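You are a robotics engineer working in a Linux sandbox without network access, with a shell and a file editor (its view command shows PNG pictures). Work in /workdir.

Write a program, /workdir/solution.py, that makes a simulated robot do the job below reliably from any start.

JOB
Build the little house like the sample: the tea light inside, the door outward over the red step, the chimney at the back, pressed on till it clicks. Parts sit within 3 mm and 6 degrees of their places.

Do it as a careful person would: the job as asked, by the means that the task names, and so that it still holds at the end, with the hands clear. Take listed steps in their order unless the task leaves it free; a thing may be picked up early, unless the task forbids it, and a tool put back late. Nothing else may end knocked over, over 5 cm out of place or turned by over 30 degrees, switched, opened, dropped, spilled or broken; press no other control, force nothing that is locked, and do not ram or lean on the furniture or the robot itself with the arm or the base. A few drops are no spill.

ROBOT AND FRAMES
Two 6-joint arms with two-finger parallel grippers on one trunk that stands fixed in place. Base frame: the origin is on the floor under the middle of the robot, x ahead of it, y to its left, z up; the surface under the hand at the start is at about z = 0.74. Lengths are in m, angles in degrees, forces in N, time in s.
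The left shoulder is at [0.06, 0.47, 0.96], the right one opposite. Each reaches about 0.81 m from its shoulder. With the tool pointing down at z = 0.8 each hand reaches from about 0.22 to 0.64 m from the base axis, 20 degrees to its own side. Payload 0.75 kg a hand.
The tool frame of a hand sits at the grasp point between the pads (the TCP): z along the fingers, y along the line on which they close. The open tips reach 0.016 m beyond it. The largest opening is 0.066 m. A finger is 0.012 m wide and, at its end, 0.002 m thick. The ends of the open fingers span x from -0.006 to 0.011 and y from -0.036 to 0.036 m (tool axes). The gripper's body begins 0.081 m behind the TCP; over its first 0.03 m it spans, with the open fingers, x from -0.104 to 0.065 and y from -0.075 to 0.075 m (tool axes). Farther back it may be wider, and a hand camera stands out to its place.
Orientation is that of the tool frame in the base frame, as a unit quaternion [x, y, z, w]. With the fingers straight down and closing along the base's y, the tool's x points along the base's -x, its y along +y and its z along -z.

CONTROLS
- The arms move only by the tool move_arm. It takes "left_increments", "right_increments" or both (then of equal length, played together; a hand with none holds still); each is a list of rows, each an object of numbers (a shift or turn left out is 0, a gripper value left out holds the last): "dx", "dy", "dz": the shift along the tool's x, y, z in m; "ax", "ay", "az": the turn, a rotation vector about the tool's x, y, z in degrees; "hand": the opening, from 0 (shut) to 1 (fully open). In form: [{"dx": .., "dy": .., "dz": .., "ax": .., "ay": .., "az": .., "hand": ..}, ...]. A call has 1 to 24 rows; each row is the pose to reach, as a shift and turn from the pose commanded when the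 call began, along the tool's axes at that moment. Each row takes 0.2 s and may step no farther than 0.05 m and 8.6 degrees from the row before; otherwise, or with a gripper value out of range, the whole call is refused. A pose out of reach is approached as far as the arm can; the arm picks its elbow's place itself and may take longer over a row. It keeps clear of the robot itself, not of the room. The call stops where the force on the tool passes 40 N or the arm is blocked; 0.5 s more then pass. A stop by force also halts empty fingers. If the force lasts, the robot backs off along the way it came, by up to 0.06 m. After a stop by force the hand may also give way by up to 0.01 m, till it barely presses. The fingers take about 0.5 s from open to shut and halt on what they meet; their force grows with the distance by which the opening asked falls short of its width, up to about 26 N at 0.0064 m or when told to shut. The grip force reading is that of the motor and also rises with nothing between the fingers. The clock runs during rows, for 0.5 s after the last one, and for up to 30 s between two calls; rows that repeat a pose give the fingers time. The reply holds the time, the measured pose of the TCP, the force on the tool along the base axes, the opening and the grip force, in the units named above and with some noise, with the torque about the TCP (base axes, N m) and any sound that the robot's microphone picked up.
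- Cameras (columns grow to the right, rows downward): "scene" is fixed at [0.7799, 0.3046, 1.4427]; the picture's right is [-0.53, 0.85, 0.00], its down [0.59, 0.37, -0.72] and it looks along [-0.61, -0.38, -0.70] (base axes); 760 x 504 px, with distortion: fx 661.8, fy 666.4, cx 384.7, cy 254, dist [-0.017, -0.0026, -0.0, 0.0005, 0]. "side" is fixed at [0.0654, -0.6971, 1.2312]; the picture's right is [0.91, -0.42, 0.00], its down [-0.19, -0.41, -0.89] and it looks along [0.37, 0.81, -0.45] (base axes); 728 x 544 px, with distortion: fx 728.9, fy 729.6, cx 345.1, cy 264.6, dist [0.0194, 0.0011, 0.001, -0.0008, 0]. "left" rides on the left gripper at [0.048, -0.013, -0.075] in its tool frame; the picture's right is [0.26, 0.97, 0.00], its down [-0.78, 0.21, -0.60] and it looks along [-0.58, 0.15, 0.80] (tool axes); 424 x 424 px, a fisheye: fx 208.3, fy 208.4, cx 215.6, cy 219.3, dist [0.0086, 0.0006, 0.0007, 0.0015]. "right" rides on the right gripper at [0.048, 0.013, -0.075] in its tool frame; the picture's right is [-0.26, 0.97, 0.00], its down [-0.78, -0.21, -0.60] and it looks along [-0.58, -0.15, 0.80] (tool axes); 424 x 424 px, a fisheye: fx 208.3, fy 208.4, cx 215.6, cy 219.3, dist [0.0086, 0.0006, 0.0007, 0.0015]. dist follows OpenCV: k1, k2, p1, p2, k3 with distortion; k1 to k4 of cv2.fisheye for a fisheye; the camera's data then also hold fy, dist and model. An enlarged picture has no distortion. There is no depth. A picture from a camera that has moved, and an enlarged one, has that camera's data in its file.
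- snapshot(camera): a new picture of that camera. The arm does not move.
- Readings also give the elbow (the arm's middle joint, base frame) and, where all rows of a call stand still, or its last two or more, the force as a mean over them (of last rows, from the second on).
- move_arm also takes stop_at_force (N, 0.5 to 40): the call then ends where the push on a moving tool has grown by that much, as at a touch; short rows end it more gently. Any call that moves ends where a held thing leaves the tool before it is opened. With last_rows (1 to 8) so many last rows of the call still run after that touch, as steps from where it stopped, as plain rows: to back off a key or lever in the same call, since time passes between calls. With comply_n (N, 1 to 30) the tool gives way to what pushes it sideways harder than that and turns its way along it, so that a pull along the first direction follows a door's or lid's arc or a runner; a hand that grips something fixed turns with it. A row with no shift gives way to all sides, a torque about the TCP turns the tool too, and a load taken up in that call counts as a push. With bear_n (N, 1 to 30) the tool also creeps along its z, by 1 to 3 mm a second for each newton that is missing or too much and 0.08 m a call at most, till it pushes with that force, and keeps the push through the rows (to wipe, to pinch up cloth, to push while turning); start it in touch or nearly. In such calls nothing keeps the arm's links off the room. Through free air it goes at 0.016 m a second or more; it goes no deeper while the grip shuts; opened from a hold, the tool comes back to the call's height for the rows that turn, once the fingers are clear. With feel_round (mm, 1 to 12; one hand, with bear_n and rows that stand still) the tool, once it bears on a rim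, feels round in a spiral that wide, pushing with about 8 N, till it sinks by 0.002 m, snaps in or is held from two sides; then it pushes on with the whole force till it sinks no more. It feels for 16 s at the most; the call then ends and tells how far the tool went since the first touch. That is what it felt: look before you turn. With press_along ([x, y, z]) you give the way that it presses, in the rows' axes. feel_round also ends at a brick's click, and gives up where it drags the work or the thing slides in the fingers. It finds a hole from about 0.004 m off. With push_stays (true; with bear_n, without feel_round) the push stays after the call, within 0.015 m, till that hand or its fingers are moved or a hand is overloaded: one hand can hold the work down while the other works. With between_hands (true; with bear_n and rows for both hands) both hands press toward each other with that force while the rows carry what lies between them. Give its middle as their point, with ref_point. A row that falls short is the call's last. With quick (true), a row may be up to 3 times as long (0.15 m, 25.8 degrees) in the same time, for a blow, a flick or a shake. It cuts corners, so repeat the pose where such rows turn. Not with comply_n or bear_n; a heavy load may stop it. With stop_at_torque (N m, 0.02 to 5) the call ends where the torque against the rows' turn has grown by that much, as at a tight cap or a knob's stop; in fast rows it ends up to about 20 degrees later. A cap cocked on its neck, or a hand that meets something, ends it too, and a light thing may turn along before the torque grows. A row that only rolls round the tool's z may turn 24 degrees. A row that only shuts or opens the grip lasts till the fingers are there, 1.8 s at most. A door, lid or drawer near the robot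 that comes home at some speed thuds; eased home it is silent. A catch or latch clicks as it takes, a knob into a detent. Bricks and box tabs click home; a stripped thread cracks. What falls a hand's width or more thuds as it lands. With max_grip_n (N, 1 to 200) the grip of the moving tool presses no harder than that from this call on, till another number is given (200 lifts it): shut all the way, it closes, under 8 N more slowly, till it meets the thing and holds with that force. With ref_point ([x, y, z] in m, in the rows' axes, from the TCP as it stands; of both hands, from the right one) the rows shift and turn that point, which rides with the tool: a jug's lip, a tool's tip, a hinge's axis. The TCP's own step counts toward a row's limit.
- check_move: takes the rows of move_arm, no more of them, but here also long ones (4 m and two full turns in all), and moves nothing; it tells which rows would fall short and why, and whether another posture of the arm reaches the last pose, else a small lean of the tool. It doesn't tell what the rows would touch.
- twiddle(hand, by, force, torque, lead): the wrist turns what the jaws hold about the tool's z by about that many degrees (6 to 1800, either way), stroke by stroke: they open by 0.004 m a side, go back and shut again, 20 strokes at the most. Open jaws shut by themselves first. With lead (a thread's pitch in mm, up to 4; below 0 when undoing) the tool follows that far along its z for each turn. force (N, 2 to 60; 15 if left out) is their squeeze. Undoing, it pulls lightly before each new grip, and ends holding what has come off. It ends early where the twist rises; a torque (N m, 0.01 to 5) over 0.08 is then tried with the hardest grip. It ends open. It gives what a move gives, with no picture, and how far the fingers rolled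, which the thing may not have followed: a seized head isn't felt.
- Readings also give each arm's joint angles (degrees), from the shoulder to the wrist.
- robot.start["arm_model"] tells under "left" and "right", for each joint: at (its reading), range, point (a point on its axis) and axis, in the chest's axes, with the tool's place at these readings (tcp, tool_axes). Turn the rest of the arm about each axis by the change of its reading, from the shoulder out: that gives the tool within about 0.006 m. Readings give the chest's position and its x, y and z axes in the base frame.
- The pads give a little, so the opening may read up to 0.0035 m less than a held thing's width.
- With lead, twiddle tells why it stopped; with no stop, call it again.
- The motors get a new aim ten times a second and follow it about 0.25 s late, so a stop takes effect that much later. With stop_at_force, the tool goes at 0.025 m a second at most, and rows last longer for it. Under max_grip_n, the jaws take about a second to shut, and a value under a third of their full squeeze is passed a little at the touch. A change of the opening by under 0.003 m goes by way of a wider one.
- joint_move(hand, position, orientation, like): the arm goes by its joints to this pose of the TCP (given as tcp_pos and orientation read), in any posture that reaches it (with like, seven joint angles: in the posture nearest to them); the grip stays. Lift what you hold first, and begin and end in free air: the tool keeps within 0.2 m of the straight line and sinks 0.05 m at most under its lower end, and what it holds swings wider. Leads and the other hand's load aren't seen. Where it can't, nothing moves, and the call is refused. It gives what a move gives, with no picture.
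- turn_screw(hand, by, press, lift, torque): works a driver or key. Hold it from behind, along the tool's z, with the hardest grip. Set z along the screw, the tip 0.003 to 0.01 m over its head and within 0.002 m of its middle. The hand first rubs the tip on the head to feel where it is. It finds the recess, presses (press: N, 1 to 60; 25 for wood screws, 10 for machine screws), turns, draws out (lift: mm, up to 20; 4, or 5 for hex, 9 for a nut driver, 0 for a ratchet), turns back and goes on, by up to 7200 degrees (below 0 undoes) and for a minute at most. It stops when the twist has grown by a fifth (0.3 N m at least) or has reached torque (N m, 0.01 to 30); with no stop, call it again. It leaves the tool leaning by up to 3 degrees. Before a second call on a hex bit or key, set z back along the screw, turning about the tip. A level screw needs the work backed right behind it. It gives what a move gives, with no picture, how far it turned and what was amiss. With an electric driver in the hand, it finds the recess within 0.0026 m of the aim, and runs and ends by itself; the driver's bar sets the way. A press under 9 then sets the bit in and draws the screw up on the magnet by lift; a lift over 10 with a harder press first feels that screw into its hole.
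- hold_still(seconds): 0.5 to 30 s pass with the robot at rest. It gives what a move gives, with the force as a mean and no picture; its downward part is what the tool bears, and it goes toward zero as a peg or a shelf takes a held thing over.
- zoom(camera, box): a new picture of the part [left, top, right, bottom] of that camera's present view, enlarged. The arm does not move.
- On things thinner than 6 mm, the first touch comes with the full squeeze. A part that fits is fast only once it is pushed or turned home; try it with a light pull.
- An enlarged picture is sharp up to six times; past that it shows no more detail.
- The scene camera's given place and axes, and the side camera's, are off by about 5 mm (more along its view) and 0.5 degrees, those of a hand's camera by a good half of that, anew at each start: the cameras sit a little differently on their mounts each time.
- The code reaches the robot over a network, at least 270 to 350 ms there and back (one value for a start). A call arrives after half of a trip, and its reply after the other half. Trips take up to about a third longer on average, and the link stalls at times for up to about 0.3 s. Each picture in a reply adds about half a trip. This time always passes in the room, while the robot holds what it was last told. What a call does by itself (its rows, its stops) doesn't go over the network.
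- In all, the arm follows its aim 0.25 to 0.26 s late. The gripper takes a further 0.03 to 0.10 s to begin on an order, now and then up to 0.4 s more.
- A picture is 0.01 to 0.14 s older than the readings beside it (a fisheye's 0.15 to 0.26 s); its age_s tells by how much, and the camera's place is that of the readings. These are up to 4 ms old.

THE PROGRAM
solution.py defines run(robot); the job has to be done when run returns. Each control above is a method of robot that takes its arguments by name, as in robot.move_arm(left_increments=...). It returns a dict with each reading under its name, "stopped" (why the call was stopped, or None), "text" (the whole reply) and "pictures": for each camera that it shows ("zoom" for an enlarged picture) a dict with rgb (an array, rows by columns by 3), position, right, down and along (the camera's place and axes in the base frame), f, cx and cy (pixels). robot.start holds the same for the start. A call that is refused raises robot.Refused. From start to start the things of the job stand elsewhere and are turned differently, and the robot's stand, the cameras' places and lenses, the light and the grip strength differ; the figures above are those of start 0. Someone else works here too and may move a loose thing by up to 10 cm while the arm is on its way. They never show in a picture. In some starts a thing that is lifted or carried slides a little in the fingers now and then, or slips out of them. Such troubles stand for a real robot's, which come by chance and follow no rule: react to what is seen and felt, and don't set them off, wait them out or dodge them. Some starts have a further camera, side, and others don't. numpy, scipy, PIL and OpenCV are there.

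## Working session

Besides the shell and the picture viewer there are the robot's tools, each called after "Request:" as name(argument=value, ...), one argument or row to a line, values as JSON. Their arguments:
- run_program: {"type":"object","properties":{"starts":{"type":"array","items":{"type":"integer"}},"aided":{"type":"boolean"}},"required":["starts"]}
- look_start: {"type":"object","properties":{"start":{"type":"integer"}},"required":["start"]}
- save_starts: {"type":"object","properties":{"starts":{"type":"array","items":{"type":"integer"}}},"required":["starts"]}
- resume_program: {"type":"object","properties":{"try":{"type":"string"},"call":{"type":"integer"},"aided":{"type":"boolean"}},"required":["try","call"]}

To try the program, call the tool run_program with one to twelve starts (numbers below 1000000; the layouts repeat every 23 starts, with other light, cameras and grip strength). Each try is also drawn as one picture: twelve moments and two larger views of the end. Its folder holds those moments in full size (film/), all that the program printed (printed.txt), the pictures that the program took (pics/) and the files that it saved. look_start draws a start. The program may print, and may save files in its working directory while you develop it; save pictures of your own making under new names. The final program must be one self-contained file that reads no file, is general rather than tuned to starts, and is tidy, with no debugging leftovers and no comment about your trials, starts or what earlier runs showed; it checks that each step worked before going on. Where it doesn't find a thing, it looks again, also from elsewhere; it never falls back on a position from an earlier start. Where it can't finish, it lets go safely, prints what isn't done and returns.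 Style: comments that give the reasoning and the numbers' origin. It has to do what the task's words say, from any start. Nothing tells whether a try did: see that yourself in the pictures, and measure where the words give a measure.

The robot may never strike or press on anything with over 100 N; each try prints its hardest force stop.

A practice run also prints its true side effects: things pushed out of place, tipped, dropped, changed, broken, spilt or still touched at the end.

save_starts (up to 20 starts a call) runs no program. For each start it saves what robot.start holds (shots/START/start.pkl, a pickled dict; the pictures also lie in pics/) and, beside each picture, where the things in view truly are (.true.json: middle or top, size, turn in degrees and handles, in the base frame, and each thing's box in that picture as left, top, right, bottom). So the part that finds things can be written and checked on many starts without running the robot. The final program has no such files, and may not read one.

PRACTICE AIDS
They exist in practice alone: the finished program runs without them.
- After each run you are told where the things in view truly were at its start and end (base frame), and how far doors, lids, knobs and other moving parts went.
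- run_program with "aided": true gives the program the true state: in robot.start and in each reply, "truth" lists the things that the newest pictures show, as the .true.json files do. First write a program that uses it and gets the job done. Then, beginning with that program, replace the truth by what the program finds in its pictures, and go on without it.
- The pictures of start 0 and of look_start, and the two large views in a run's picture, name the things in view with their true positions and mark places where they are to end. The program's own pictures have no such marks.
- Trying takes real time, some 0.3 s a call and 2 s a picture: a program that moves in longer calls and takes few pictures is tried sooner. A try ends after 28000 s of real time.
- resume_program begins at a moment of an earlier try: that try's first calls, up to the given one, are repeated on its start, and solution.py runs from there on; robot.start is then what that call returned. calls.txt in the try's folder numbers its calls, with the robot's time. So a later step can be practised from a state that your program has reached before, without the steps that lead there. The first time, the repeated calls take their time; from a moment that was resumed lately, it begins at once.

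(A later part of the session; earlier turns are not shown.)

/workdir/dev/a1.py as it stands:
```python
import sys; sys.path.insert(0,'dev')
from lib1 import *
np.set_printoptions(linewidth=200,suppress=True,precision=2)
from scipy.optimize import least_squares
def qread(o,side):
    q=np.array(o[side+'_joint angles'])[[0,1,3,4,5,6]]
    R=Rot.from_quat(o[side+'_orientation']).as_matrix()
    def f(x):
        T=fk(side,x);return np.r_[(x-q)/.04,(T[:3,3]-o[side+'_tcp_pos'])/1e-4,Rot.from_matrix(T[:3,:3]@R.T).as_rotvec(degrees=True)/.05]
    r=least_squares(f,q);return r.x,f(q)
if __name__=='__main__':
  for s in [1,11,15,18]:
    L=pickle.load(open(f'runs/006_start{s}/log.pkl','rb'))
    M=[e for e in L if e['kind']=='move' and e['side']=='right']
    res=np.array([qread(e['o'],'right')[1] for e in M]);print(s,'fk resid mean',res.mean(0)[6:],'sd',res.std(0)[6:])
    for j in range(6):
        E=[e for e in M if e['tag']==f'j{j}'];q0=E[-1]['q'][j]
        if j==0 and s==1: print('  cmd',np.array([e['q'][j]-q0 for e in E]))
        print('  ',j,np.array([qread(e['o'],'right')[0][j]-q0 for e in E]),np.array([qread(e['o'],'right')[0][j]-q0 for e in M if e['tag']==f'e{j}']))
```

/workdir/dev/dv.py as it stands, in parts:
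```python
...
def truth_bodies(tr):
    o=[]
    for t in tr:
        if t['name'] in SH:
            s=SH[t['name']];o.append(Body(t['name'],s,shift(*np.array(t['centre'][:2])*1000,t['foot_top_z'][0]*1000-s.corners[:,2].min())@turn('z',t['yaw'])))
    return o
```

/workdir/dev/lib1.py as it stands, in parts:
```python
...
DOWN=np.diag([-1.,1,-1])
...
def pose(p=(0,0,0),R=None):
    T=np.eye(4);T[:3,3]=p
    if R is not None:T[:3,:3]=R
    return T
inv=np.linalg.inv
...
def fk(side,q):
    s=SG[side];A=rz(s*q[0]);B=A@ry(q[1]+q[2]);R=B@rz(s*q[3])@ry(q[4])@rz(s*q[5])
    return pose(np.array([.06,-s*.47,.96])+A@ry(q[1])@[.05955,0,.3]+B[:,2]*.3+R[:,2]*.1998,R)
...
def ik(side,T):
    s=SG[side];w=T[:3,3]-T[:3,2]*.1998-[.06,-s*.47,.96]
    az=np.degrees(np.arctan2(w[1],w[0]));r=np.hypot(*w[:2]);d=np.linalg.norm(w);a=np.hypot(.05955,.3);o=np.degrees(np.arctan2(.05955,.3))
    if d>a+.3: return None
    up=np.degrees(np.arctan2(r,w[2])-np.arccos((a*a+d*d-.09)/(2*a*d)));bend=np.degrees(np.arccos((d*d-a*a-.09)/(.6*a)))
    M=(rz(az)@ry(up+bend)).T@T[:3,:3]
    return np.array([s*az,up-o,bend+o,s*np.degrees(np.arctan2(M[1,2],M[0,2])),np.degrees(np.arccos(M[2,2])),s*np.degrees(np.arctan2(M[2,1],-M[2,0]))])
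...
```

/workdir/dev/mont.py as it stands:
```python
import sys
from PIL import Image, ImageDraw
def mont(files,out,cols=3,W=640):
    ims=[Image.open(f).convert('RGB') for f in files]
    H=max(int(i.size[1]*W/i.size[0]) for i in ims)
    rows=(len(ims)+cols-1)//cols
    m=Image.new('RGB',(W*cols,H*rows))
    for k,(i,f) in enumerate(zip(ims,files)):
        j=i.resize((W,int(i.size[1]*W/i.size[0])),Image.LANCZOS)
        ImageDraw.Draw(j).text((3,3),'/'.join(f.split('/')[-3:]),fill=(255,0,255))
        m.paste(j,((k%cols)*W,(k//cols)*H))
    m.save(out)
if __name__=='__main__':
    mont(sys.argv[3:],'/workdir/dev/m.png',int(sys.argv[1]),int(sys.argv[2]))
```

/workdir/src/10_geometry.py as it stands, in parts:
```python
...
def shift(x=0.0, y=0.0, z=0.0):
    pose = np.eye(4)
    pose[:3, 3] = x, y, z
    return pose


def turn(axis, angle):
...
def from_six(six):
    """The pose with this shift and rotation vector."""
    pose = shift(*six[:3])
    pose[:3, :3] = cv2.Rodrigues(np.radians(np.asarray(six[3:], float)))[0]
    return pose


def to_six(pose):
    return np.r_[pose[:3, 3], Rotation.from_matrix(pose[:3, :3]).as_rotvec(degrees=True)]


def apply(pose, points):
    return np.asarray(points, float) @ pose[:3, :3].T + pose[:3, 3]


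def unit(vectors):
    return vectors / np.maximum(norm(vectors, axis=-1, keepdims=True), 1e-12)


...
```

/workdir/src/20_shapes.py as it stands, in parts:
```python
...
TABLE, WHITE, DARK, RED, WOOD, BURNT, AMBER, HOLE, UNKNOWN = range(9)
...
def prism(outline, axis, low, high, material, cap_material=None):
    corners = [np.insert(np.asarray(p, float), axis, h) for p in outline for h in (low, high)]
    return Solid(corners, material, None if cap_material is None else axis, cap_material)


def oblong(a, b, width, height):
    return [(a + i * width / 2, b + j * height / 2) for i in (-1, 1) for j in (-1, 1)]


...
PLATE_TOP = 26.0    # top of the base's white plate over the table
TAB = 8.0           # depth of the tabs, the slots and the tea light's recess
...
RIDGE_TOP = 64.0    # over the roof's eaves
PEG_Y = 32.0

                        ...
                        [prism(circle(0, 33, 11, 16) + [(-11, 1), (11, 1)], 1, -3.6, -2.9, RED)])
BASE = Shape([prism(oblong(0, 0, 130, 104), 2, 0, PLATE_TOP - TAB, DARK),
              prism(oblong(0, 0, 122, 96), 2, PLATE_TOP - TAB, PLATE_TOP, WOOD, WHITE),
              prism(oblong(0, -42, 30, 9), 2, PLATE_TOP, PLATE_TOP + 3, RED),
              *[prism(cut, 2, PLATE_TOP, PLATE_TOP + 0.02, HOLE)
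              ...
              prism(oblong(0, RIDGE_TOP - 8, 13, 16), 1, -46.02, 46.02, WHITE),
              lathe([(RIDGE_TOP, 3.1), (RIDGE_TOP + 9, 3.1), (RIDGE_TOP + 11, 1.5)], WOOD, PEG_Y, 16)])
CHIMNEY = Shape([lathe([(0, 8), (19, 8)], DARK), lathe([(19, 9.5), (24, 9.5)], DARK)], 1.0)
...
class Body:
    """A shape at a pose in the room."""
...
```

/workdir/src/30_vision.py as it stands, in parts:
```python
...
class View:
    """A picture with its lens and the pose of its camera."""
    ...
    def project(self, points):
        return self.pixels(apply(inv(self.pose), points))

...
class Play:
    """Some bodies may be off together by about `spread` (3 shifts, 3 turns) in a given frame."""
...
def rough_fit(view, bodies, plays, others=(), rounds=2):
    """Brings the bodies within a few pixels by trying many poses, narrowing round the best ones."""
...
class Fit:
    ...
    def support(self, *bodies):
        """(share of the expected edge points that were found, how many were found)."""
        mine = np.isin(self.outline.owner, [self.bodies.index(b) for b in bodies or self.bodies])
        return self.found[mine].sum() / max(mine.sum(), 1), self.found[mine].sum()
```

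```bash
cd /workdir; python3 - <<'E'
import re
s=open('src/20_shapes.py').read()
s=s.replace("oblong(0, -42, 30, 9)","oblong(0, -43, 30, 8)").replace("6.8","6.6").replace("44.8","44.7").replace("32.8","32.7").replace("PEG_Y = 32.0","PEG_Y = 28.0")
s=s.replace("prism(oblong(0, 0, 130, 104), 2, 0, PLATE_TOP - TAB, DARK)","prism(oblong(0, 0, 129.6, 103.6), 2, 0.4, PLATE_TOP - TAB - 0.4, DARK)")
s=s.replace("[(RIDGE_TOP, 3.1), (RIDGE_TOP + 9, 3.1), (RIDGE_TOP + 11, 1.5)]","[(RIDGE_TOP, 2.9), (RIDGE_TOP + 9, 2.9), (RIDGE_TOP + 11, 1.7)]")
open('src/20_shapes.py','w').write(s)
E
cat > dev/a5.py <<'E'
from dv import *
import a1
D={}
for s in [1,11,15,18]:
    L=pickle.load(open(f'runs/006_start{s}/log.pkl','rb'));tr=L[0]['o']['truth'];D[s]=[]
    for e in L:
        if e['kind']!='pic' or e['cam']!='right': continue
        B=truth_bodies(tr);v=View(e['p']);b=B[0];T0=b.pose.copy()
        plays=[Play(B,v.pose,[8,8,8,3,3,3])]
        rough_fit(v,[b],plays,B[1:]);f=Fit(v,[b],plays,B[1:])
        D[s].append(dict(tag=e['tag'],q=a1.qread(e['o'],'right')[0],cmd=e['q'],stated=v.pose,true=T0@inv(b.pose)@v.pose,sup=f.support(),base=T0))
pickle.dump(D,open('dev/kin.pkl','wb'))
for s in D:
    print(s)
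    for e in D[s][:36 if s==1 else 0]+D[s][36:48]:
        d=e['true'][:3,3]-e['stated'][:3,3];w=to_six(e['true']@inv(e['stated']))[3:]
        print(e['tag'],e['q'].round(1),d.round(1),w,round(e['sup'][0],2))
E
python3 dev/a5.py
```

```text
1
j0 [44.2 36.  74.5 -0.7 69.  42.4] [-6.3  1.1  3.7] [-1.89 -0.45  1.37] 0.98
j0 [42.6 36.2 74.5 -0.5 69.4 42.3] [-6.4  1.1  3.3] [-1.89 -0.46  1.38] 0.97
j0 [41.6 36.2 74.6 -0.6 69.4 42.3] [-6.3  1.4  3.5] [-1.84 -0.4   1.38] 0.98
j0 [40.5 36.2 74.6 -0.6 69.4 42.3] [-5.9  1.3  3.8] [-1.67 -0.23  1.37] 0.97
j0 [41.9 36.2 74.6 -0.4 69.2 42.5] [-6.1  1.2  3.6] [-1.81 -0.38  1.38] 0.98
j0 [43.2 36.2 74.6 -0.7 69.2 42.5] [-6.5  1.2  3.4] [-1.87 -0.48  1.39] 0.98
j1 [42.  37.9 74.6 -0.5 69.  42.5] [-6.3  1.4  3.7] [-1.84 -0.4   1.43] 0.97
j1 [42.  37.5 74.5 -0.6 69.1 42.5] [-6.3  1.7  3.4] [-1.89 -0.39  1.43] 0.97
j1 [42.1 36.7 74.6 -0.7 69.5 42.5] [-6.5  1.4  3.3] [-1.89 -0.45  1.39] 0.98
j1 [42.1 35.7 74.5 -0.6 69.6 42.5] [-6.2  1.3  3.3] [-1.89 -0.43  1.37] 0.99
j1 [42.2 35.9 74.6 -0.5 69.3 42.5] [-6.3  1.2  3.4] [-1.88 -0.46  1.38] 0.99
j1 [42.2 37.  74.6 -0.5 69.4 42.5] [-6.3  1.4  3.6] [-1.85 -0.43  1.39] 0.97
j2 [42.2 36.5 76.1 -0.5 69.5 42.5] [-6.2  1.5  3.3] [-1.88 -0.44  1.42] 0.96
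j2 [42.2 36.5 75.3 -0.5 69.1 42.6] [-6.1  1.4  3.3] [-1.89 -0.43  1.42] 0.97
j2 [42.2 36.5 74.1 -0.6 69.3 42.6] [-6.4  1.5  3.2] [-1.86 -0.45  1.39] 0.98
j2 [42.2 36.5 73.2 -0.7 69.4 42.6] [-6.6  1.4  3.3] [-1.88 -0.43  1.37] 0.99
j2 [42.3 36.5 74.4 -0.6 68.9 42.6] [-6.5  1.2  3.5] [-1.86 -0.43  1.39] 0.98
j2 [42.3 36.5 74.9 -0.6 69.5 42.6] [-6.4  1.7  3.5] [-1.85 -0.51  1.4 ] 0.97
j3 [42.3 36.5 74.   1.3 69.4 42.6] [-6.2  1.3  3.7] [-1.79 -0.4   1.4 ] 0.98
j3 [42.3 36.5 74.7 -0.6 69.  42.5] [-6.4  1.2  3.4] [-1.88 -0.46  1.39] 0.98
j3 [42.3 36.5 74.7 -1.3 69.2 42.5] [-6.3  1.6  3.6] [-1.89 -0.45  1.38] 0.98
j3 [42.3 36.5 74.7 -2.3 69.1 42.5] [-6.2  1.2  3.4] [-1.81 -0.38  1.36] 0.98
j3 [42.3 36.5 74.7 -0.8 69.3 42.4] [-6.5  1.4  3.5] [-1.89 -0.45  1.4 ] 0.98
j3 [42.3 36.5 74.7  0.3 69.3 42.4] [-6.2  1.4  3.5] [-1.85 -0.44  1.4 ] 0.98
j4 [42.3 36.5 74.7 -0.5 70.7 42.4] [-6.2  1.5  3.7] [-1.87 -0.45  1.39] 0.97
j4 [42.3 36.4 74.7 -0.5 69.4 42.4] [-6.2  1.5  3.5] [-1.88 -0.46  1.41] 0.98
j4 [42.3 36.5 74.7 -0.5 68.  42.4] [-6.6  1.1  3.3] [-1.85 -0.45  1.4 ] 0.98
j4 [42.2 36.4 74.8 -0.5 67.1 42.4] [-6.6  1.   3.4] [-1.89 -0.41  1.4 ] 0.99
j4 [42.3 36.4 74.8 -0.4 68.9 42.4] [-6.2  1.4  3.4] [-1.89 -0.45  1.4 ] 0.98
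j4 [42.2 36.4 74.8 -0.5 69.6 42.4] [-6.4  1.4  3.6] [-1.89 -0.44  1.4 ] 0.97
j5 [42.3 36.4 74.8 -0.5 68.9 44. ] [-6.3  1.4  3.6] [-1.86 -0.42  1.4 ] 0.98
j5 [42.3 36.4 74.9 -0.6 68.9 42.8] [-6.3  1.2  3.6] [-1.88 -0.46  1.41] 0.98
j5 [42.3 36.4 74.9 -0.5 68.8 41.9] [-6.4  1.3  3.3] [-1.89 -0.47  1.4 ] 0.98
j5 [42.3 36.4 75.  -0.7 68.8 41.1] [-6.5  1.2  3.4] [-1.9  -0.47  1.42] 0.98
j5 [42.3 36.4 75.  -0.5 68.7 41.7] [-6.4  1.4  3.3] [-1.9  -0.47  1.39] 0.98
j5 [42.3 36.4 75.  -0.4 68.8 42.7] [-6.4  1.5  3.4] [-1.85 -0.46  1.41] 0.98
cal [ 45.2  12.7 100.2 -10.8  52.9  51.4] [-7.9 -0.7  2.1] [-1.64 -0.75  1.37] 0.98
cal [40.7 16.2 93.9  3.4 47.7 -1.9] [-7.  -6.7  1.4] [-1.37 -0.39  1.51] 0.99
cal [ 44.5  17.3  95.  -22.   50.4 -20.4] [-3.3 -9.1  3. ] [-1.11 -0.27  1.22] 0.95
cal [ 36.8  26.2  82.8  11.2  67.9 -87.7] [ 4.9 -8.1  4. ] [-1.66  0.36  1.49] 0.98
cal [  46.3   32.4   69.6  -11.7   79.2 -110.7] [ 6.3 -5.6  6.5] [-1.2  -0.08  0.91] 0.96
cal [ 35.4  30.4  75.1  16.4  67.9 -91.7] [ 3.3 -8.8  3.5] [-1.55  0.14  1.37] 0.98
cal [47.2 19.4 94.4 -7.8 50.6 -8.4] [-5.5 -6.3  3.4] [-1.76 -0.56  1.29] 0.96
cal [43.3 31.8 74.  -1.7 66.7 43.1] [-7.9 -1.7  2.9] [-1.15 -0.84  1.27] 0.98
cal [43.3 22.3 91.6 -8.4 53.2 98.1] [-5.9  3.1  2.2] [-1.31 -1.1   1.32] 0.95
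cal [ 43.3  14.5  98.9 -13.6  46.1 142.2] [-2.7  2.2  4.8] [-1.22 -1.09  1.01] 0.93
cal [ 41.9  19.   97.6 -12.6  45.   91.1] [-7.2  3.5  0.7] [-1.52 -1.15  1.36] 0.99
cal [40.2 29.4 81.9 -2.1 65.2 41.4] [-7.4  0.3  2.8] [-1.51 -0.77  1.42] 0.96
11
cal [38.9 14.2 98.  -8.3 52.9 44. ] [-1.3  2.2  0.1] [ 0.43  0.87 -0.08] 0.8
cal [34.6 18.1 90.9  6.8 49.2 -9.5] [ 1.9 -0.7 -0.2] [ 1.57  0.31 -0.11] 0.96
cal [ 38.5  18.8  93.  -19.5  49.2 -27.9] [ 3.5 -4.4 -3.2] [1.45 2.32 0.1 ] 0.92
cal [ 31.4  28.7  78.8  11.8  70.6 -92.7] [4.  1.3 0.8] [2.33 1.31 0.32] 0.81
cal [  41.3   33.6   67.7  -11.5   78.9 -116. ] [ 2.8 -4.3 -6.9] [2.69 2.98 1.  ] 0.99
cal [ 30.3  33.8  69.6  16.8  71.7 -96.3] [ 2.6 -4.1 -2.4] [4.05 0.32 0.54] 0.99
cal [ 41.2  20.3  93.1  -5.   50.4 -16.1] [ 1.9 -3.1 -1.5] [ 1.82  1.32 -0.05] 0.95
cal [38.  33.6 70.8 -0.2 68.3 37.2] [-1.2 -4.3 -1.2] [2.5  0.31 0.73] 0.95
cal [37.7 23.9 89.  -5.8 53.9 90.9] [ 0.5 -4.5 -1. ] [1.72 0.97 0.17] 0.97
cal [ 37.3  16.4  96.2  -9.6  46.4 133.7] [-3.2 -1.4  0.4] [ 0.52  0.13 -0.15] 0.91
cal [36.  20.7 95.  -8.9 44.9 82.4] [-2.3 -1.  -1.1] [ 0.32 -0.13 -0.02] 0.9
cal [34.7 31.5 78.4 -1.1 66.7 35.4] [1.7 0.7 0.4] [1.24 1.2  0.36] 0.9
15
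cal [ 53.   19.7  90.  -11.9  57.7  59.1] [ 6.6 -2.5 -0.4] [-1.6   2.45 -0.72] 0.99
cal [48.2 22.4 84.4  0.  50.5  7.6] [ 2.2 -3.8 -1.8] [-0.61  2.12 -0.03] 0.97
cal [ 51.8  23.9  84.3 -22.5  56.5 -14.6] [ 2.7 -7.1 -5.2] [-0.93  2.14 -1.17] 0.84
cal [ 43.9  31.7  73.6  11.5  70.  -79.9] [ 0.8 -6.3 -3.2] [-0.06  2.85  0.56] 0.97
cal [  52.6   42.1   52.4  -11.1   87.7 -106.2] [ 2.4 -9.3 -4.4] [-1.19  2.71 -0.25] 0.94
cal [ 42.4  36.8  64.6  15.3  70.3 -83.4] [ 1.1 -6.  -3.3] [-0.03  2.8   0.66] 0.98
cal [54.3 26.7 82.8 -9.  55.7 -1.4] [ 4.3 -2.8 -1.1] [-1.55  2.7  -0.61] 1.0
cal [49.9 40.1 59.1 -1.9 73.7 49.7] [ 2.4 -1.3 -2.3] [-1.43  1.41  0.21] 0.96
cal [ 50.6  29.4  80.1  -9.1  58.9 104.9] [ 2.2 -2.9 -5.3] [-2.01  0.35 -0.41] 0.92
cal [ 50.9  21.2  89.  -15.6  51.4 150.4] [-0.1 -5.5 -4.8] [-2.12 -0.29 -0.82] 0.84
cal [ 49.5  25.1  87.6 -13.9  50.2  98.3] [ 3.4 -3.7 -5.1] [-1.74  0.49 -0.71] 1.0
cal [47.2 35.9 70.6 -2.  70.  48.1] [ 5.8 -2.4 -1.5] [-0.86  2.55 -0.03] 0.99
18
cal [ 40.8  10.4 103.2  -9.4  51.6  46.5] [ 2.5 -0.4  2.3] [-0.04  0.27  1.39] 0.96
cal [35.9 14.3 96.8  6.1 46.8 -8. ] [ 0.2 -0.3  0.5] [ 0.42 -0.39  1.19] 0.99
cal [ 40.3  15.2  98.5 -21.1  47.8 -24.5] [-0.8 -0.2 -2.1] [0.33 0.21 1.54] 0.89
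cal [ 32.5  24.5  85.6  11.9  67.8 -92.4] [-1.3 -2.4 -1.4] [1.23 0.18 1.33] 1.0
cal [  42.8   29.4   74.9  -11.7   76.  -113.6] [ 1.6 -3.1 -2.2] [0.63 1.49 1.59] 0.97
cal [ 31.2  29.2  77.3  17.3  68.2 -96.2] [-0.5 -2.4 -1.6] [1.31 0.2  1.15] 1.0
cal [ 42.6  16.8  98.5  -5.5  48.6 -14.1] [0.3 0.3 0.9] [0.33 0.27 1.34] 0.98
cal [39.4 29.1 78.7 -0.5 64.6 38.7] [-0.3  0.8 -0.8] [ 0.04 -0.73  1.47] 0.99
cal [39.1 20.2 95.  -7.  51.5 93.3] [-0.  -1.4 -0.3] [-0.27 -0.65  1.44] 0.99
cal [ 38.7  12.6 101.8 -11.2  44.5 136.5] [-2.3 -2.6 -0. ] [-0.57 -0.72  1.38] 0.94
cal [ 37.1  17.  100.8 -10.1  43.   85. ] [-0.  -1.5  0.1] [-0.33 -0.68  1.39] 0.99
cal [36.  27.6 85.  -1.7 63.9 37.3] [ 1.4 -0.9 -0.6] [ 0.55 -0.32  1.45] 1.0
```

```bash
cd /workdir; cat > dev/a6.py <<'E'
from dv import *
import lib1
def FK(q):
    T=lib1.fk('right',q);T[:3,3]*=1000;return T
D=pickle.load(open('dev/kin.pkl','rb'))
for s in D:
    E=D[s][36:]+D[s][:36:6]
    Xs=np.array([to_six(inv(FK(e['q']))@e['stated']) for e in E]);X=from_six(Xs.mean(0))
    if s==1: print(Xs.mean(0),Xs.std(0));print(X.round(4).tolist())
    qm=np.mean([e['q'] for e in E],0)
    for name,n in [('off',15),('lin',21),('harm',33),('field',15+18)]:
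        def res(x,raw=False):
            r=[]
            for e in E:
                q=e['q']+x[:6];d=e['q']-qm
                if name=='lin': q=q+x[15:21]*d/57
                if name=='harm': q=q+x[15:21]*np.sin(np.radians(d))+x[21:27]*(1-np.cos(np.radians(d)))+x[27:33]*np.sin(np.radians(2*d))
                T=FK(q)@X@from_six(x[6:12])
                if name=='field':
                    w=x[15:].reshape(6,3)@(FK(e['q'])[:3,3]-[440,-130,900])/100;P=shift(*T[:3,3]);T=P@from_six(w)@inv(P)@T
                Tt=e['base']@from_six([x[12],x[13],0,0,0,x[14]])@inv(e['base'])@e['true']
                r.append(to_six(inv(T@shift(0,0,150))@Tt@shift(0,0,150)))
            r=np.array(r)
            if raw: return r
            return np.r_[(r/[.3,.3,.4,.15,.15,.1]).ravel(),x/np.r_[[2]*6,[3]*3,[.4]*3,.3,.3,.3,[3]*(n-15)]]
        o=least_squares(res,np.zeros(n));print(s,name,res(o.x,True).std(0),o.x[:12],o.x[15:] if name=='lin' else '')
E
python3 dev/a6.py
```

```text
[ 47.56  12.47 -75.03 -25.74 -33.41 100.88] [0.29 0.34 0.15 0.06 0.08 0.05]
[[-0.2575, -0.7748, -0.5774, 47.5588], [0.9663, -0.207, -0.1532, 12.4713], [-0.0008, -0.5974, 0.8019, -75.0336], [0.0, 0.0, 0.0, 1.0]]
1 off [0.8  0.51 0.44 0.26 0.33 0.29] [ 0.16  0.04 -0.02 -1.41  0.67 -0.24  0.76 -2.75 -7.99 -0.11  0.13  0.07] 
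1 lin [0.74 0.51 0.5  0.26 0.32 0.27] [ 0.16 -0.01 -0.11 -1.42  0.82 -0.21  0.74 -3.26 -7.36 -0.11  0.14  0.08] [ 0.34  0.69  0.81 -0.02  0.43  0.02]
1 harm [0.71 0.47 0.5  0.26 0.35 0.23] [ 0.16 -0.03 -0.09 -1.44  0.78 -0.34  0.78 -3.26 -7.37 -0.1   0.13  0.07] 
1 field [0.58 0.46 0.42 0.24 0.3  0.19] [ 0.14  0.19 -0.18 -1.41  0.73 -0.07  0.58 -2.39 -8.38 -0.11  0.17  0.11] 
11 off [1.1  0.7  1.3  0.48 0.47 0.36] [-1.15  0.35 -0.39  3.36  0.06 -3.6  -0.84 -0.69  0.33 -0.4   0.16 -0.04] 
11 lin [1.06 0.71 1.21 0.48 0.45 0.37] [-1.15  0.41 -0.14  3.38 -0.25 -3.68 -0.8   0.32 -1.13 -0.39  0.16 -0.05] [-0.62  0.24  0.02  0.38  0.36  0.01]
11 harm [1.03 0.69 1.18 0.48 0.45 0.34] [-1.13  0.36 -0.15  3.3  -0.23 -3.58 -0.89  0.11 -0.79 -0.37  0.17 -0.04] 
11 field [0.78 0.63 0.93 0.42 0.43 0.29] [-1.4  -0.29  0.49  3.8  -0.37 -3.52 -0.6  -1.76  1.37 -0.41  0.16 -0.04] 
15 off [0.84 0.68 1.2  0.61 0.51 0.3 ] [-0.95  0.76 -1.02  1.14  2.72 -1.37  2.14 -0.86  0.99 -0.24  0.39  0.18] 
15 lin [0.75 0.71 1.11 0.55 0.46 0.3 ] [-0.95  1.25 -1.29  1.09  2.52 -1.31  2.12  0.85 -1.52 -0.2   0.4   0.19] [-0.69  0.96  1.31  0.85  1.28  0.06]
15 harm [0.67 0.7  1.09 0.56 0.5  0.23] [-0.93  1.21 -1.28  1.03  2.52 -1.28  2.09  0.78 -1.31 -0.17  0.4   0.2 ] 
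15 field [0.69 0.59 0.97 0.39 0.45 0.26] [-0.95  0.49 -0.87  1.14  2.63 -1.38  1.46 -2.8   2.2  -0.41  0.5   0.27] 
18 off [0.46 0.48 0.53 0.29 0.26 0.13] [-0.28  0.16  0.05  0.47 -0.33 -1.3   2.41  0.67 -0.76 -0.48  0.2   0.04] 
18 lin [0.47 0.34 0.48 0.3  0.23 0.13] [-0.29  0.21  0.25  0.47 -0.59 -1.34  2.46  1.49 -1.92 -0.46  0.2   0.03] [-0.5   0.28  0.09  0.36  0.33 -0.  ]
18 harm [0.44 0.34 0.47 0.31 0.23 0.13] [-0.28  0.19  0.25  0.44 -0.59 -1.33  2.43  1.45 -1.85 -0.46  0.2   0.04] 
18 field [0.43 0.4  0.4  0.25 0.25 0.14] [-0.35  0.05  0.2   0.56 -0.32 -1.31  2.55  0.46 -0.76 -0.51  0.2   0.03] 
```

```bash
cd /workdir; cat > dev/a6.py <<'E'
from dv import *
import lib1
def FK(q):
    T=lib1.fk('right',q);T[:3,3]*=1000;return T
def tau(q,cx=0):
    h=lambda q:apply(FK(q),[cx,0,-110])[2]
    return -np.array([h(q+np.eye(6)[j]*.01)-h(q) for j in range(6)])/np.radians(.01)/90
D=pickle.load(open('dev/kin.pkl','rb'))
for s in D:
    E=D[s][36:]+D[s][:36:18]
    Xs=np.array([to_six(inv(FK(e['q']))@e['stated']) for e in E]);X=from_six(Xs.mean(0))
    for name,n in [('sag',20),('free',15+len(E)*2)]:
        def res(x,raw=False):
            r=[]
            for i,e in enumerate(E):
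                q=e['q']+x[:6]
                if name=='sag':
                    t=e.setdefault('tau',None)
                    if t is None: t=e['tau']=tau(e['q'],-10)
                    q[1:]+=x[15:20]*t[1:]*[.1,.1,1,1,1]
                else: q[3:5]+=x[15+2*i:17+2*i]/3
                T=FK(q)@X@from_six(x[6:12])
                Tt=e['base']@from_six([x[12],x[13],0,0,0,x[14]])@inv(e['base'])@e['true']
                r.append(to_six(inv(T@shift(0,0,150))@Tt@shift(0,0,150)))
            r=np.array(r)
            if raw: return r
            return np.r_[(r/[.3,.3,.4,.15,.15,.1]).ravel(),x/np.r_[[2]*6,[3]*3,[.4]*3,.3,.3,.3,[3]*(n-15)]]
        o=least_squares(res,np.zeros(n));print(s,name,res(o.x,True).std(0),o.x[:12],o.x[15:] if name=='sag' else '')
        if name=='free' and s in(11,15):
            for j in (0,1):
                a=sorted((round(e['tau'][3+j],2),round(o.x[15+2*i+j]/3,1)) for i,e in enumerate(E));print('   ',' '.join(f'{u}:{v}' for u,v in a))
E
python3 dev/a6.py
```

```text
1 sag [0.79 0.52 0.46 0.28 0.33 0.29] [ 0.14 -0.02  0.18 -1.39  0.59 -0.37  0.53 -2.94 -7.63 -0.09  0.2   0.12] [-0.   -0.54  0.    0.33  0.85]
1 free [0.61 0.33 0.48 0.31 0.38 0.26] [ 0.16  0.03 -0.07 -1.54  0.7   0.01  1.18 -3.06 -7.92  0.03  0.4   0.28] 
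11 sag [1.12 0.72 1.29 0.49 0.46 0.38] [-1.13 -0.16  0.53  3.34 -0.16 -3.58 -0.65 -0.48 -0.53 -0.39  0.12 -0.07] [ 0.74 -1.81 -0.54 -0.12 -1.44]
11 free [0.9  0.51 1.34 0.5  0.47 0.39] [-1.08  0.28 -0.18  3.3  -0.17 -3.62 -1.28 -0.57 -0.37 -0.36 -0.04 -0.19] 
    -0.37:0.2 -0.3:0.4 -0.3:0.5 -0.29:0.3 -0.26:0.1 -0.18:0.2 -0.16:0.0 -0.09:-0.3 -0.09:0.3 0.03:0.0 0.03:0.2 0.06:0.0 0.07:0.2 0.08:-0.1 0.09:-0.2 0.1:-0.1 0.13:0.1 0.17:-0.1 0.17:0.3 0.18:-0.2 0.19:-0.3 0.2:-0.4 0.22:0.0 0.24:-0.2 0.25:0.1 0.32:-0.1
    -0.05:0.4 0.02:0.2 0.06:0.3 0.08:-0.1 0.1:0.0 0.15:-0.2 0.16:-0.3 0.17:-0.1 0.18:0.3 0.2:0.1 0.21:-0.2 0.21:-0.2 0.22:-0.2 0.23:0.1 0.25:-0.1 0.25:0.0 0.25:0.5 0.28:-0.1 0.33:-0.2 0.34:-0.4 0.36:0.0 0.37:0.0 0.38:0.1 0.38:0.2 0.42:-0.2 0.47:-0.1
15 sag [0.91 0.73 1.23 0.57 0.44 0.31] [-0.93  0.69 -0.56  1.13  2.47 -1.45  1.83 -0.8   0.3  -0.2   0.42  0.21] [ 0.14 -1.01 -0.79 -0.01 -1.04]
15 free [0.72 0.51 1.21 0.59 0.46 0.32] [-0.92  0.99 -1.17  1.14  2.52 -1.6   1.44 -0.23  0.12 -0.34  0.32  0.13] 
    -0.35:0.3 -0.28:0.1 -0.23:0.3 -0.19:0.0 -0.19:0.4 -0.14:0.1 -0.1:0.3 -0.04:-0.2 0.01:0.3 0.05:0.1 0.08:0.0 0.09:-0.4 0.11:0.0 0.11:0.1 0.11:0.1 0.12:-0.1 0.21:0.0 0.23:-0.1 0.25:-0.2 0.26:-0.2 0.26:-0.1 0.27:-0.2 0.27:-0.1 0.28:-0.2 0.35:-0.0 0.38:-0.2
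    -0.07:0.2 0.07:-0.0 0.08:-0.0 0.09:0.3 0.12:-0.3 0.12:-0.1 0.13:-0.1 0.14:-0.2 0.14:0.0 0.14:0.1 0.17:-0.2 0.19:-0.2 0.2:-0.0 0.22:0.1 0.26:-0.3 0.26:0.1 0.27:0.2 0.3:-0.0 0.31:0.2 0.32:-0.0 0.32:0.4 0.33:0.2 0.34:-0.3 0.35:0.2 0.46:0.3 0.49:0.0
18 sag [0.46 0.42 0.53 0.32 0.24 0.15] [-0.29 -0.27  1.12  0.47 -0.52 -1.35  2.46  0.97 -1.36 -0.45  0.2   0.04] [ 0.67 -2.49 -0.45 -0.05 -0.58]
18 free [0.36 0.36 0.5  0.33 0.26 0.14] [-0.31  0.17  0.18  0.55 -0.53 -1.65  2.24  1.16 -1.46 -0.46  0.16 -0.01] 
```

```bash
cd /workdir; cat > dev/a7.py <<'E'
from a1 import *
def six(v):
    return pose(np.array(v[:3])/1000,Rot.from_rotvec(v[3:],degrees=True).as_matrix())
for s in range(0,12):
    d=pickle.load(open(f'shots/{s}/start.pkl','rb'))
    print(s,[ (np.round(Rot.from_matrix(np.array(d['arm_model'][k]['tool_axes']).T@DOWN.T).as_rotvec(degrees=True),1).tolist(),round(sum(d['arm_model'][k]['at'][i] for i in (1,3,5))-180,2),d['arm_model'][k]['at'][1]) for k in('left','right')])
for s in [1,11,15,18]:
    L=pickle.load(open(f'runs/006_start{s}/log.pkl','rb'));st=pickle.load(open(f'shots/{s}/start.pkl','rb'))
    T0=pose(st['right_tcp_pos'],Rot.from_quat(st['right_orientation']).as_matrix())
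    M=[e for e in L if e['kind']=='move' and e['side']=='right']
    for a,b in zip(M,M[1:]): b['sg']=np.sign(b['q']-ik('right',b['T']@six(.1*np.r_[(inv(b['T'])@a['T'])[:3,3]*1000,Rot.from_matrix((inv(b['T'])@a['T'])[:3,:3]).as_rotvec(degrees=True)])))
    E=[e for e in M[1:] if e['tag'] in('cal','')];Q=[qread(e['o'],'right')[0] for e in E]
    def sag(q,x):
        u,f,t=np.sin(np.radians([q[1]+11,q[1]+q[2],q[1]+q[2]+q[4]]))
        return np.array([0,x[0]*u+x[1]*f,x[2]*f+x[3]*t,0,x[4]*t,0])
    def res(x):
        r=[q-ik('right',T0@six(x[:6])@inv(T0)@e['T'])-sag(q,x[6:11])+x[11:17]*e['sg'] for e,q in zip(E,Q)]
        return np.r_[np.ravel(r)/.2,x/10]
    o=least_squares(res,np.zeros(17));print(s,o.x,(res(o.x)[:-17].reshape(-1,6)*.2).std(0),'q0 sag',ik('right',T0)-ik('right',T0@six(o.x[:6])))
E
python3 dev/a7.py
```

```text
0 [([1.0, 0.8, -0.2], 1.3, 18.79), ([-1.1, 0.6, 0.3], 1.26, 13.47)]
1 [([1.1, 0.8, -0.3], 1.42, 34.96), ([-0.4, 1.2, 0.1], 1.25, 7.87)]
2 [([1.1, 0.7, -0.3], 1.33, 26.46), ([-0.8, 0.8, 0.2], 1.15, 9.95)]
3 [([0.9, 0.9, -0.1], 1.33, 13.92), ([-1.1, 0.6, 0.3], 1.27, 18.53)]
4 [([1.2, 0.8, -0.3], 1.45, 45.04), ([-0.7, 0.7, 0.1], 1.0, -4.57)]
5 [([0.9, 0.6, -0.2], 1.13, 10.61), ([-1.1, 0.6, 0.3], 1.32, 18.44)]
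6 [([1.2, 0.8, -0.2], 1.5, 37.98), ([-0.3, 1.0, 0.0], 1.03, -14.06)]
7 [([0.9, 0.9, -0.1], 1.28, 18.58), ([-1.0, 0.7, 0.3], 1.25, 15.5)]
8 [([0.9, 0.7, -0.2], 1.17, 8.53), ([-1.1, 0.7, 0.2], 1.33, 15.53)]
9 [([1.0, 0.8, -0.2], 1.3, 14.41), ([-1.0, 0.7, 0.2], 1.19, 10.15)]
10 [([1.0, 0.8, -0.3], 1.31, 23.29), ([-0.9, 0.8, 0.2], 1.24, 5.74)]
11 [([1.1, 0.8, -0.3], 1.34, 30.96), ([-0.7, 0.9, 0.1], 1.23, -1.71)]
1 [-0.32 -0.35 -5.27 -0.04 -0.71  0.01  0.8   0.38  0.13  0.63 -0.17  0.29  0.58  0.43  0.07  0.05  0.43] [0.13 0.24 0.22 0.18 0.21 0.22] q0 sag [-0.02  0.53  0.32  0.16 -0.16 -0.05]
11 [-0.05  0.21 -2.84 -0.25 -0.5  -0.13  0.73  0.3   0.39 -0.15  0.71  0.22  0.7   0.55  0.13  0.1   0.34] [0.13 0.21 0.16 0.18 0.17 0.21] q0 sag [-0.06  0.33  0.16  0.07  0.06  0.06]
15 [-2.11  2.02 -3.73 -0.83 -0.56  0.07  0.82 -0.17  1.28 -0.77  0.79  0.22  0.69  0.46  0.12  0.05  0.39] [0.15 0.33 0.2  0.17 0.21 0.22] q0 sag [ 0.1   0.03  0.66 -0.1   0.29  0.02]
18 [-0.97  1.48 -5.7  -0.56 -1.06 -0.01  0.91  0.16  1.1   0.55 -0.56  0.2   0.63  0.53  0.15  0.15  0.43] [0.13 0.24 0.27 0.17 0.24 0.25] q0 sag [-0.15  0.42  0.6   0.04  0.18 -0.14]
```

```bash
cd /workdir; cat > src/40_arm.py <<'E'
# ----------------------------------------------------------------------------------------------
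# The arms.
# ----------------------------------------------------------------------------------------------

DOWN = turn("y", 180)                           # fingers down, closing along y
UPPER_ARM, UPPER_ARM_BEND = 305.85, 11.227      # link sizes, from the robot's arm model
FOREARM, HAND = 300.0, 199.8
OPENING = 66.0
# Friction holds each joint until its aim leads by about this much (measured by slow sweeps).
FRICTION = np.array([0.24, 0.65, 0.48, 0.13, 0.10, 0.40])


class Trouble(Exception):
    """A step did not work out as planned."""


class Arm:
    """One arm. `pose` and all goals are true poses, as far as `offsets` have been found."""

    def __init__(self, robot, side):
        self.robot, self.side, self.sign = robot, side, -1 if side == "left" else 1
        self.shoulder = np.array([60.0, -470.0 * self.sign, 960.0])
        self.offsets = np.zeros(6)      # true joint angles minus their readings
        self.trim = np.zeros(6)         # how far the joints come to rest beyond aim and sag
        self.held = None                # the body in the fingers
        self.hold = None                # its pose in the tool's frame
        self.sounds = ""
        self.read(robot.start)
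        self.aim = self.forward(self.readings - self.sag(self.readings))
        self.lead = np.zeros(6)
        self.goal = self.joints
        self.stated_eye = inv(self.pose) @ View(robot.start["pictures"][side]).stated_pose
        self.eye = self.stated_eye      # the hand camera in the tool's frame

    def forward(self, joints):
        waist, shoulder, elbow, roll, pitch, spin = joints
        return (shift(*self.shoulder) @ turn("z", self.sign * waist)
                @ turn("y", shoulder + UPPER_ARM_BEND) @ shift(z=UPPER_ARM)
                @ turn("y", elbow - UPPER_ARM_BEND) @ shift(z=FOREARM)
                @ turn("z", self.sign * roll) @ turn("y", pitch) @ turn("z", self.sign * spin) @ shift(z=HAND))

    def inverse(self, pose):
        """Joint angles (elbow up) for a pose or an array of poses; a straight arm if too far."""
        wrist = pose[..., :3, 3] - HAND * pose[..., :3, 2] - self.shoulder
        x, y, z = np.moveaxis(wrist, -1, 0)
        span = np.clip(norm(wrist, axis=-1), 50, UPPER_ARM + FOREARM - 0.01)
        waist = np.arctan2(y, x)
        upper = np.arctan2(np.hypot(x, y), z) - np.arccos(
            (UPPER_ARM ** 2 + span ** 2 - FOREARM ** 2) / (2 * UPPER_ARM * span))
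        bend = np.arccos((span ** 2 - UPPER_ARM ** 2 - FOREARM ** 2) / (2 * UPPER_ARM * FOREARM))
        cw, sw, cf, sf = np.cos(waist), np.sin(waist), np.cos(upper + bend), np.sin(upper + bend)
        forearm = np.array([[cw * cf, sw * cf, -sf], [-sw, cw, 0 * cw], [cw * sf, sw * sf, cf]])
        m = np.moveaxis(forearm, (0, 1), (-2, -1)) @ pose[..., :3, :3]
        angles = np.stack([self.sign * waist, upper, bend, self.sign * np.arctan2(m[..., 1, 2], m[..., 0, 2]),
                           np.arccos(np.clip(m[..., 2, 2], -1, 1)),
                           self.sign * np.arctan2(m[..., 2, 1], -m[..., 2, 0])], -1)
        return np.degrees(angles) + (0, -UPPER_ARM_BEND, UPPER_ARM_BEND, 0, 0, 0)

    def margin(self, pose):
        """Degrees left to the nearest joint limit, straight elbow or straight wrist."""
        joints = self.inverse(pose)
        low, high = (-60, -60, 20, -170, 10, -175), (110, 70, 150, 170, 126, 175)
        return np.minimum(joints - low, high - joints).min(-1)

    @staticmethod
    def sag(joints):
        """How far gravity bends shoulder and elbow beyond their aims (fitted to readings)."""
        upper, fore = np.sin(np.radians([joints[1] + UPPER_ARM_BEND, joints[1] + joints[2]]))
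        return np.array([0, 0.75 * upper + 0.1 * fore, 0.6 * fore, 0, 0, 0])

    def read(self, reply):
        """Takes the joint angles, sharpened by the TCP's position, which is read more finely."""
        joints = np.delete(reply[self.side + "_joint angles"], 2)
        position = self.forward(joints)[:3, 3]
        rates = np.transpose([self.forward(joints + 0.01 * e)[:3, 3] - position for e in np.eye(6)]) / 0.01
        missing = np.array(reply[self.side + "_tcp_pos"]) * 1000 - position
        self.readings = joints + rates.T @ np.linalg.solve(rates @ rates.T + 6 * np.eye(3), missing)
        self.width = reply[self.side + "_grip_width"] * 1000
        self.force = np.array(reply.get(self.side + "_mean force", reply[self.side + "_wrist_force"]))
        if self.held:
            self.held.pose = self.pose @ self.hold

    @property
    def joints(self):
        return self.readings + self.offsets

    @property
    def pose(self):
        return self.forward(self.joints)

    def send(self, aims, width=None, **options):
        """Plays joint aims, one a row. Rows count from the last aim, so that is kept track of."""
        for first in range(0, len(aims), 24):
            poses = [self.forward(q - self.offsets - self.trim - self.sag(q)) for q in aims[first:first + 24]]
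            rows = [dict(zip(("dx", "dy", "dz", "ax", "ay", "az"),
                             (to_six(inv(self.aim) @ pose) / (1e3, 1e3, 1e3, 1, 1, 1)).tolist())) for pose in poses]
            if width is not None:
                rows[0]["hand"] = float(np.clip(width / OPENING, 0, 1))
            reply = self.robot.move_arm(**{self.side + "_increments": rows}, **options)
            self.read(reply)
            self.aim = poses[-1]
            if reply["stopped"]:
                self.aim = self.forward(self.readings - self.sag(self.readings))
                self.goal, self.trim, self.lead = self.joints, np.zeros(6), np.zeros(6)
                raise Trouble(f"the {self.side} arm stopped: {reply['stopped']}")

    def follow(self, goals, width=None, **options):
        """Goes through joint goals, each joint's aim leading by its friction in the way it turns."""
        aims = []
        for goal in goals:
            self.lead = np.clip(self.lead + 6 * (goal - self.goal), -FRICTION, FRICTION)
            self.goal = goal
            aims.append(goal + self.lead)
        self.send(aims, width, **options)

    def line(self, start, end, step):
        """Joint goals along a straight line, at most `step` mm and 6.5 degrees apart."""
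        six = to_six(inv(start) @ end)
        count = int(max(norm(six[:3]) / step, norm(six[3:]) / 6.5)) + 1
        return [self.inverse(start @ from_six(six * (i + 1) / count)) for i in range(count)]

    def move(self, *poses, step=20.0, width=None, rest=0):
        """Straight lines through the poses; `rest` more rows let the arm come to a stand."""
        goals, start = [], self.forward(self.goal)
        for pose in poses:
            if self.margin(pose) < 0:
                raise Trouble(f"the {self.side} arm does not reach there")
            goals += self.line(start, pose, step)
            start = pose
        self.follow(goals + goals[-1:] * rest, width)

    def settle(self, rows=12):
        """A fading shake of the aims, mostly too small to move the joints, frees them from friction."""
        shake = FRICTION * (1.6, -1.5, 1.6, 3, 3, 1.8)
        self.lead = np.zeros(6)
        self.send([self.goal + shake * (-1) ** i * size for i, size in enumerate([*np.linspace(1, 0.45, rows - 1), 0])])
        self.trim += 0.7 * (self.joints - self.goal)

    def grip(self, width, **options):
        self.send([self.goal + self.lead] * 2, width, **options)


E
cat > build.py <<'E'
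import glob,sys
s=''.join(open(f).read() for f in sorted(glob.glob('/workdir/src/*.py')))
for f in sys.argv[1:]: s+='\n'+open(f).read()
open('/workdir/solution.py','w').write(s.rstrip()+'\n')
compile(s,'solution.py','exec')
E
cat > dev/rec.py <<'E'
import pickle as _pk, time as _tm, traceback as _tb
np.set_printoptions(linewidth=200,suppress=True,precision=2)
class Rec:
    """Records every call."""
    def __init__(s,r): s._r=r;s.start=r.start;s.Refused=r.Refused;s.log=[('start',{},r.start)];s.last=r.start
    def __getattr__(s,n):
        def f(**k):
            o=getattr(s._r,n)(**k);s.log.append((n,k,o));s.last=o
            extra={a:b for a,b in o.items() if not a.startswith(('left','right','chest','text','pictures','truth','time_s','taken')) and 'times;' not in a and b is not None}
            if extra: print('   !',len(s.log)-1,n,extra)
            return o
        return f
    def note(s,**k): s.log[-1][1].update({'_'+a:b for a,b in k.items()})
    def save(s): _pk.dump(s.log,open('log.pkl','wb'))
SH={'house base':BASE,'battery tea light':TEA_LIGHT,'door gable':DOOR_GABLE,'window gable':WINDOW_GABLE,'side wall':SIDE_WALL,'house roof':ROOF,'chimney':CHIMNEY,'parts holder':HOLDER}
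def truth_bodies(tr):
    o=[]
    for t in tr:
        if t['name'] in SH:
            s=SH[t['name']];o.append(Body(t['name'],s,shift(*np.array(t['centre'][:2])*1000,t['foot_top_z'][0]*1000-s.corners[:,2].min())@turn('z',t['yaw'])))
    return o
E
cat > dev/x1.py <<'E'
def zoomat(robot,cam,pts,pose=None):
    v=View(robot.start['pictures'][cam],pose);p=v.project(np.array(pts));b=np.r_[np.maximum(p.min(0),0),np.minimum(p.max(0),v.size)]
    return View(robot.zoom(camera=cam,box=[int(x) for x in b])['pictures']['zoom'],pose)
def ball(c,r): return [c+s*r*e for s in(-1,1) for e in np.eye(3)]
def run(robot):
  robot=Rec(robot)
  try:
    R=Arm(robot,'right');L=Arm(robot,'left')
    L.move(shift(300,330,1050)@DOWN,step=35)
    cam=View(robot.start['pictures']['side']).pose[:3,3];p=np.array([450,-130,1000.]);d=unit(p-cam);h=unit(np.cross(d,UP));z=np.cross(d,h)
    def frame(x,z):
        T=shift(*p);T[:3,:3]=np.c_[x,np.cross(z,x),z];return T
    def show(tag,off=-40,r=85):
        zoomat(robot,'side',ball(apply(R.pose,[0,0,off]),r));robot.note(tag=tag,pose=R.pose,width=R.width)
    R.move(frame(d,z),rest=1,step=35);show('x');R.grip(20);show('x20')
    R.move(frame(-h,z),rest=1);show('y')
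    R.move(shift(560,-300,800+150)@DOWN,shift(590,-300,790)@DOWN,step=35)
    for w in (66,40,20,0):
        R.grip(w);robot.zoom(camera='right',box=[110,130,320,300]);robot.note(tag='fing',pose=R.pose,width=R.width)
    R.move(shift(560,-300,950)@DOWN,step=35)
    B=truth_bodies(robot.start['truth']);g=lambda n:[b for b in B if b.name==n][-1]
    for n,gr,w in [('side wall',shift(z=52),24),('door gable',shift(z=90),24),('house roof',shift(z=66)@turn('z',90),35),('battery tea light',shift(z=24)@turn('z',35),55),('chimney',shift(z=24)@turn('z',89),40)]:
        b=g(n);G=gr@DOWN
        R.move(shift(*b.pose[:2,3],960)@shift(*-(b.pose@G)[:3,3])@b.pose@G,b.pose@shift(z=40)@G,width=w,rest=1,step=35)
        bs=[x for x in B if x.name.split()[-1] in('gable','wall','holder')] if n in('side wall','door gable') else [b]
        v=View(robot.snapshot(camera='right')['pictures']['right']);pl=[Play(bs,v.pose,[4,4,4,1.5,1.5,1.5])];p0=b.pose.copy()
        rough_fit(v,bs,pl);f=Fit(v,bs,pl);print(n,f.support(),to_six(inv(p0)@b.pose))
        R.move(b.pose@shift(z=25)@G);R.settle();R.move(b.pose@G,step=5,rest=1);print('  at',to_six(inv(b.pose@G)@R.pose),R.trim)
        R.grip(0);print('  w',R.width,R.force)
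        R.move(b.pose@shift(z=15)@G,step=4);R.move(b.pose@shift(z=60)@G)
        robot.zoom(camera='right',box=[130,70,300,240]);robot.note(tag='held '+n,pose=R.pose,width=R.width)
        up=shift(z=1000-R.pose[2,3])@R.pose
        R.move(up,frame(d,z)@turn('y',-25),step=35,rest=1);show(n,25,60 if n not in('chimney','battery tea light') else 35)
        if n in('house roof','chimney'): R.move(frame(d,z)@turn('y',-65),rest=1);show(n,25,60 if n!='chimney' else 30)
        R.move(up,b.pose@shift(z=15)@G,step=35);R.settle();R.move(b.pose@G,step=3,rest=1);print('  back',to_six(inv(b.pose@G)@R.pose),R.force)
        R.settle();print('  back',to_six(inv(b.pose@G)@R.pose),R.force)
        R.grip(w);R.move(up,step=35)
  finally: robot.save()
E
python3 build.py dev/rec.py dev/x1.py
```

```text
(no output)
```

Request:
run_program(
  starts=[18],
  aided=true,
)

```text
start 18: the program crashed; ended at 81 s after 43 calls; force stops 0; side effects: th front is still touched; picture: runs/009_start18/film.png
truly, at the start (base frame, m): house base middle [0.446, -0.163, 0.754], turned -63.0 degrees; battery tea light middle [0.284, -0.217, 0.758], turned -35.0 degrees; door gable middle [0.382, -0.008, 0.801], turned -3.0 degrees; window gable middle [0.386, 0.068, 0.801], turned -3.0 degrees; side wall middle [0.384, 0.03, 0.782], turned -3.0 degrees; side wall middle [0.38, -0.045, 0.782], turned -3.0 degrees; house roof middle [0.313, -0.32, 0.777], turned -81.0 degrees; chimney middle [0.417, -0.275, 0.752], turned -89.0 degrees; parts holder middle [0.383, 0.011, 0.748], turned -93.0 degrees; blue rag middle [0.589, 0.066, 0.743], its own corners [[0.507, 0.136, 0.743], [0.519, -0.011, 0.743], [0.665, -0.003, 0.746], [0.654, 0.144, 0.743]], 100% lying open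; finished house middle [0.463, -0.439, 0.823], turned -115.0 degrees; sample card middle [0.299, -0.465, 0.752], turned -90.0 degrees
truly, at the end (base frame, m): house base middle [0.446, -0.163, 0.754], turned -63.0 degrees; battery tea light middle [0.284, -0.217, 0.758], turned -35.0 degrees; door gable middle [0.38, -0.011, 0.857], turned -3.0 degrees; window gable middle [0.386, 0.065, 0.801], turned -3.0 degrees; side wall middle [0.384, 0.027, 0.782], turned -3.0 degrees; side wall middle [0.381, -0.049, 0.782], turned -4.0 degrees; house roof middle [0.313, -0.32, 0.777], turned -81.0 degrees; chimney middle [0.417, -0.275, 0.752], turned -89.0 degrees; parts holder middle [0.383, 0.008, 0.748], turned -93.0 degrees; blue rag middle [0.589, 0.066, 0.743], its own corners [[0.507, 0.136, 0.743], [0.519, -0.011, 0.743], [0.665, -0.003, 0.746], [0.654, 0.144, 0.743]], 100% lying open; pine shelf block middle [0.762, 0.075, 0.749], turned -94.0 degrees
side wall (np.float64(0.7624006913857727), np.float64(406.35956850861686)) [-2.79 -2.92  0.38 -0.66 -0.13 -1.14]
  at [-0.03  0.01  0.3   0.56  0.14  0.  ] [ 0.05 -0.08  0.28 -0.14 -0.33  0.1 ]
  w 5.1000000000000005 [0.9  2.57 4.74]
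  back [ 0.47 -0.04 -1.58 -0.24 -0.15  0.1 ] [1.9 1.1 2. ]
  back [ 0.2   0.38 -1.87 -0.36 -0.23 -0.2 ] [2.  1.8 0. ]
door gable (np.float64(0.822783859657539), np.float64(344.74643719650885)) [ 0.13 -2.62 -0.32 -0.19 -0.02  0.17]
  at [-0.18 -1.03 -3.24 -0.31 -0.09  0.04] [ 0.01  0.46  0.02 -0.16 -0.01  0.05]
  w 5.3 [0.41 0.52 2.41]
Traceback (most recent call last):
  File "solution.py", line 632, in run
    R.move(up,frame(d,z)@turn('y',-25),step=35,rest=1);show(n,25,60 if n not in('chimney','battery tea light') else 35)
    ~~~~~~^^^^^^^^^^^^^^^^^^^^^^^^^^^^^^^^^^^^^^^^^^^^
  File "solution.py", line 561, in move
    raise Trouble(f"the {self.side} arm does not reach there")
<run_path>.Trouble: the right arm does not reach there
```

```bash
cd /workdir; d=$(ls -d runs/* | tail -1); python3 dev/mont.py 4 500 $(ls $d/pics/*zoom.png | tail -n +8)
```

```text
(no output)
```

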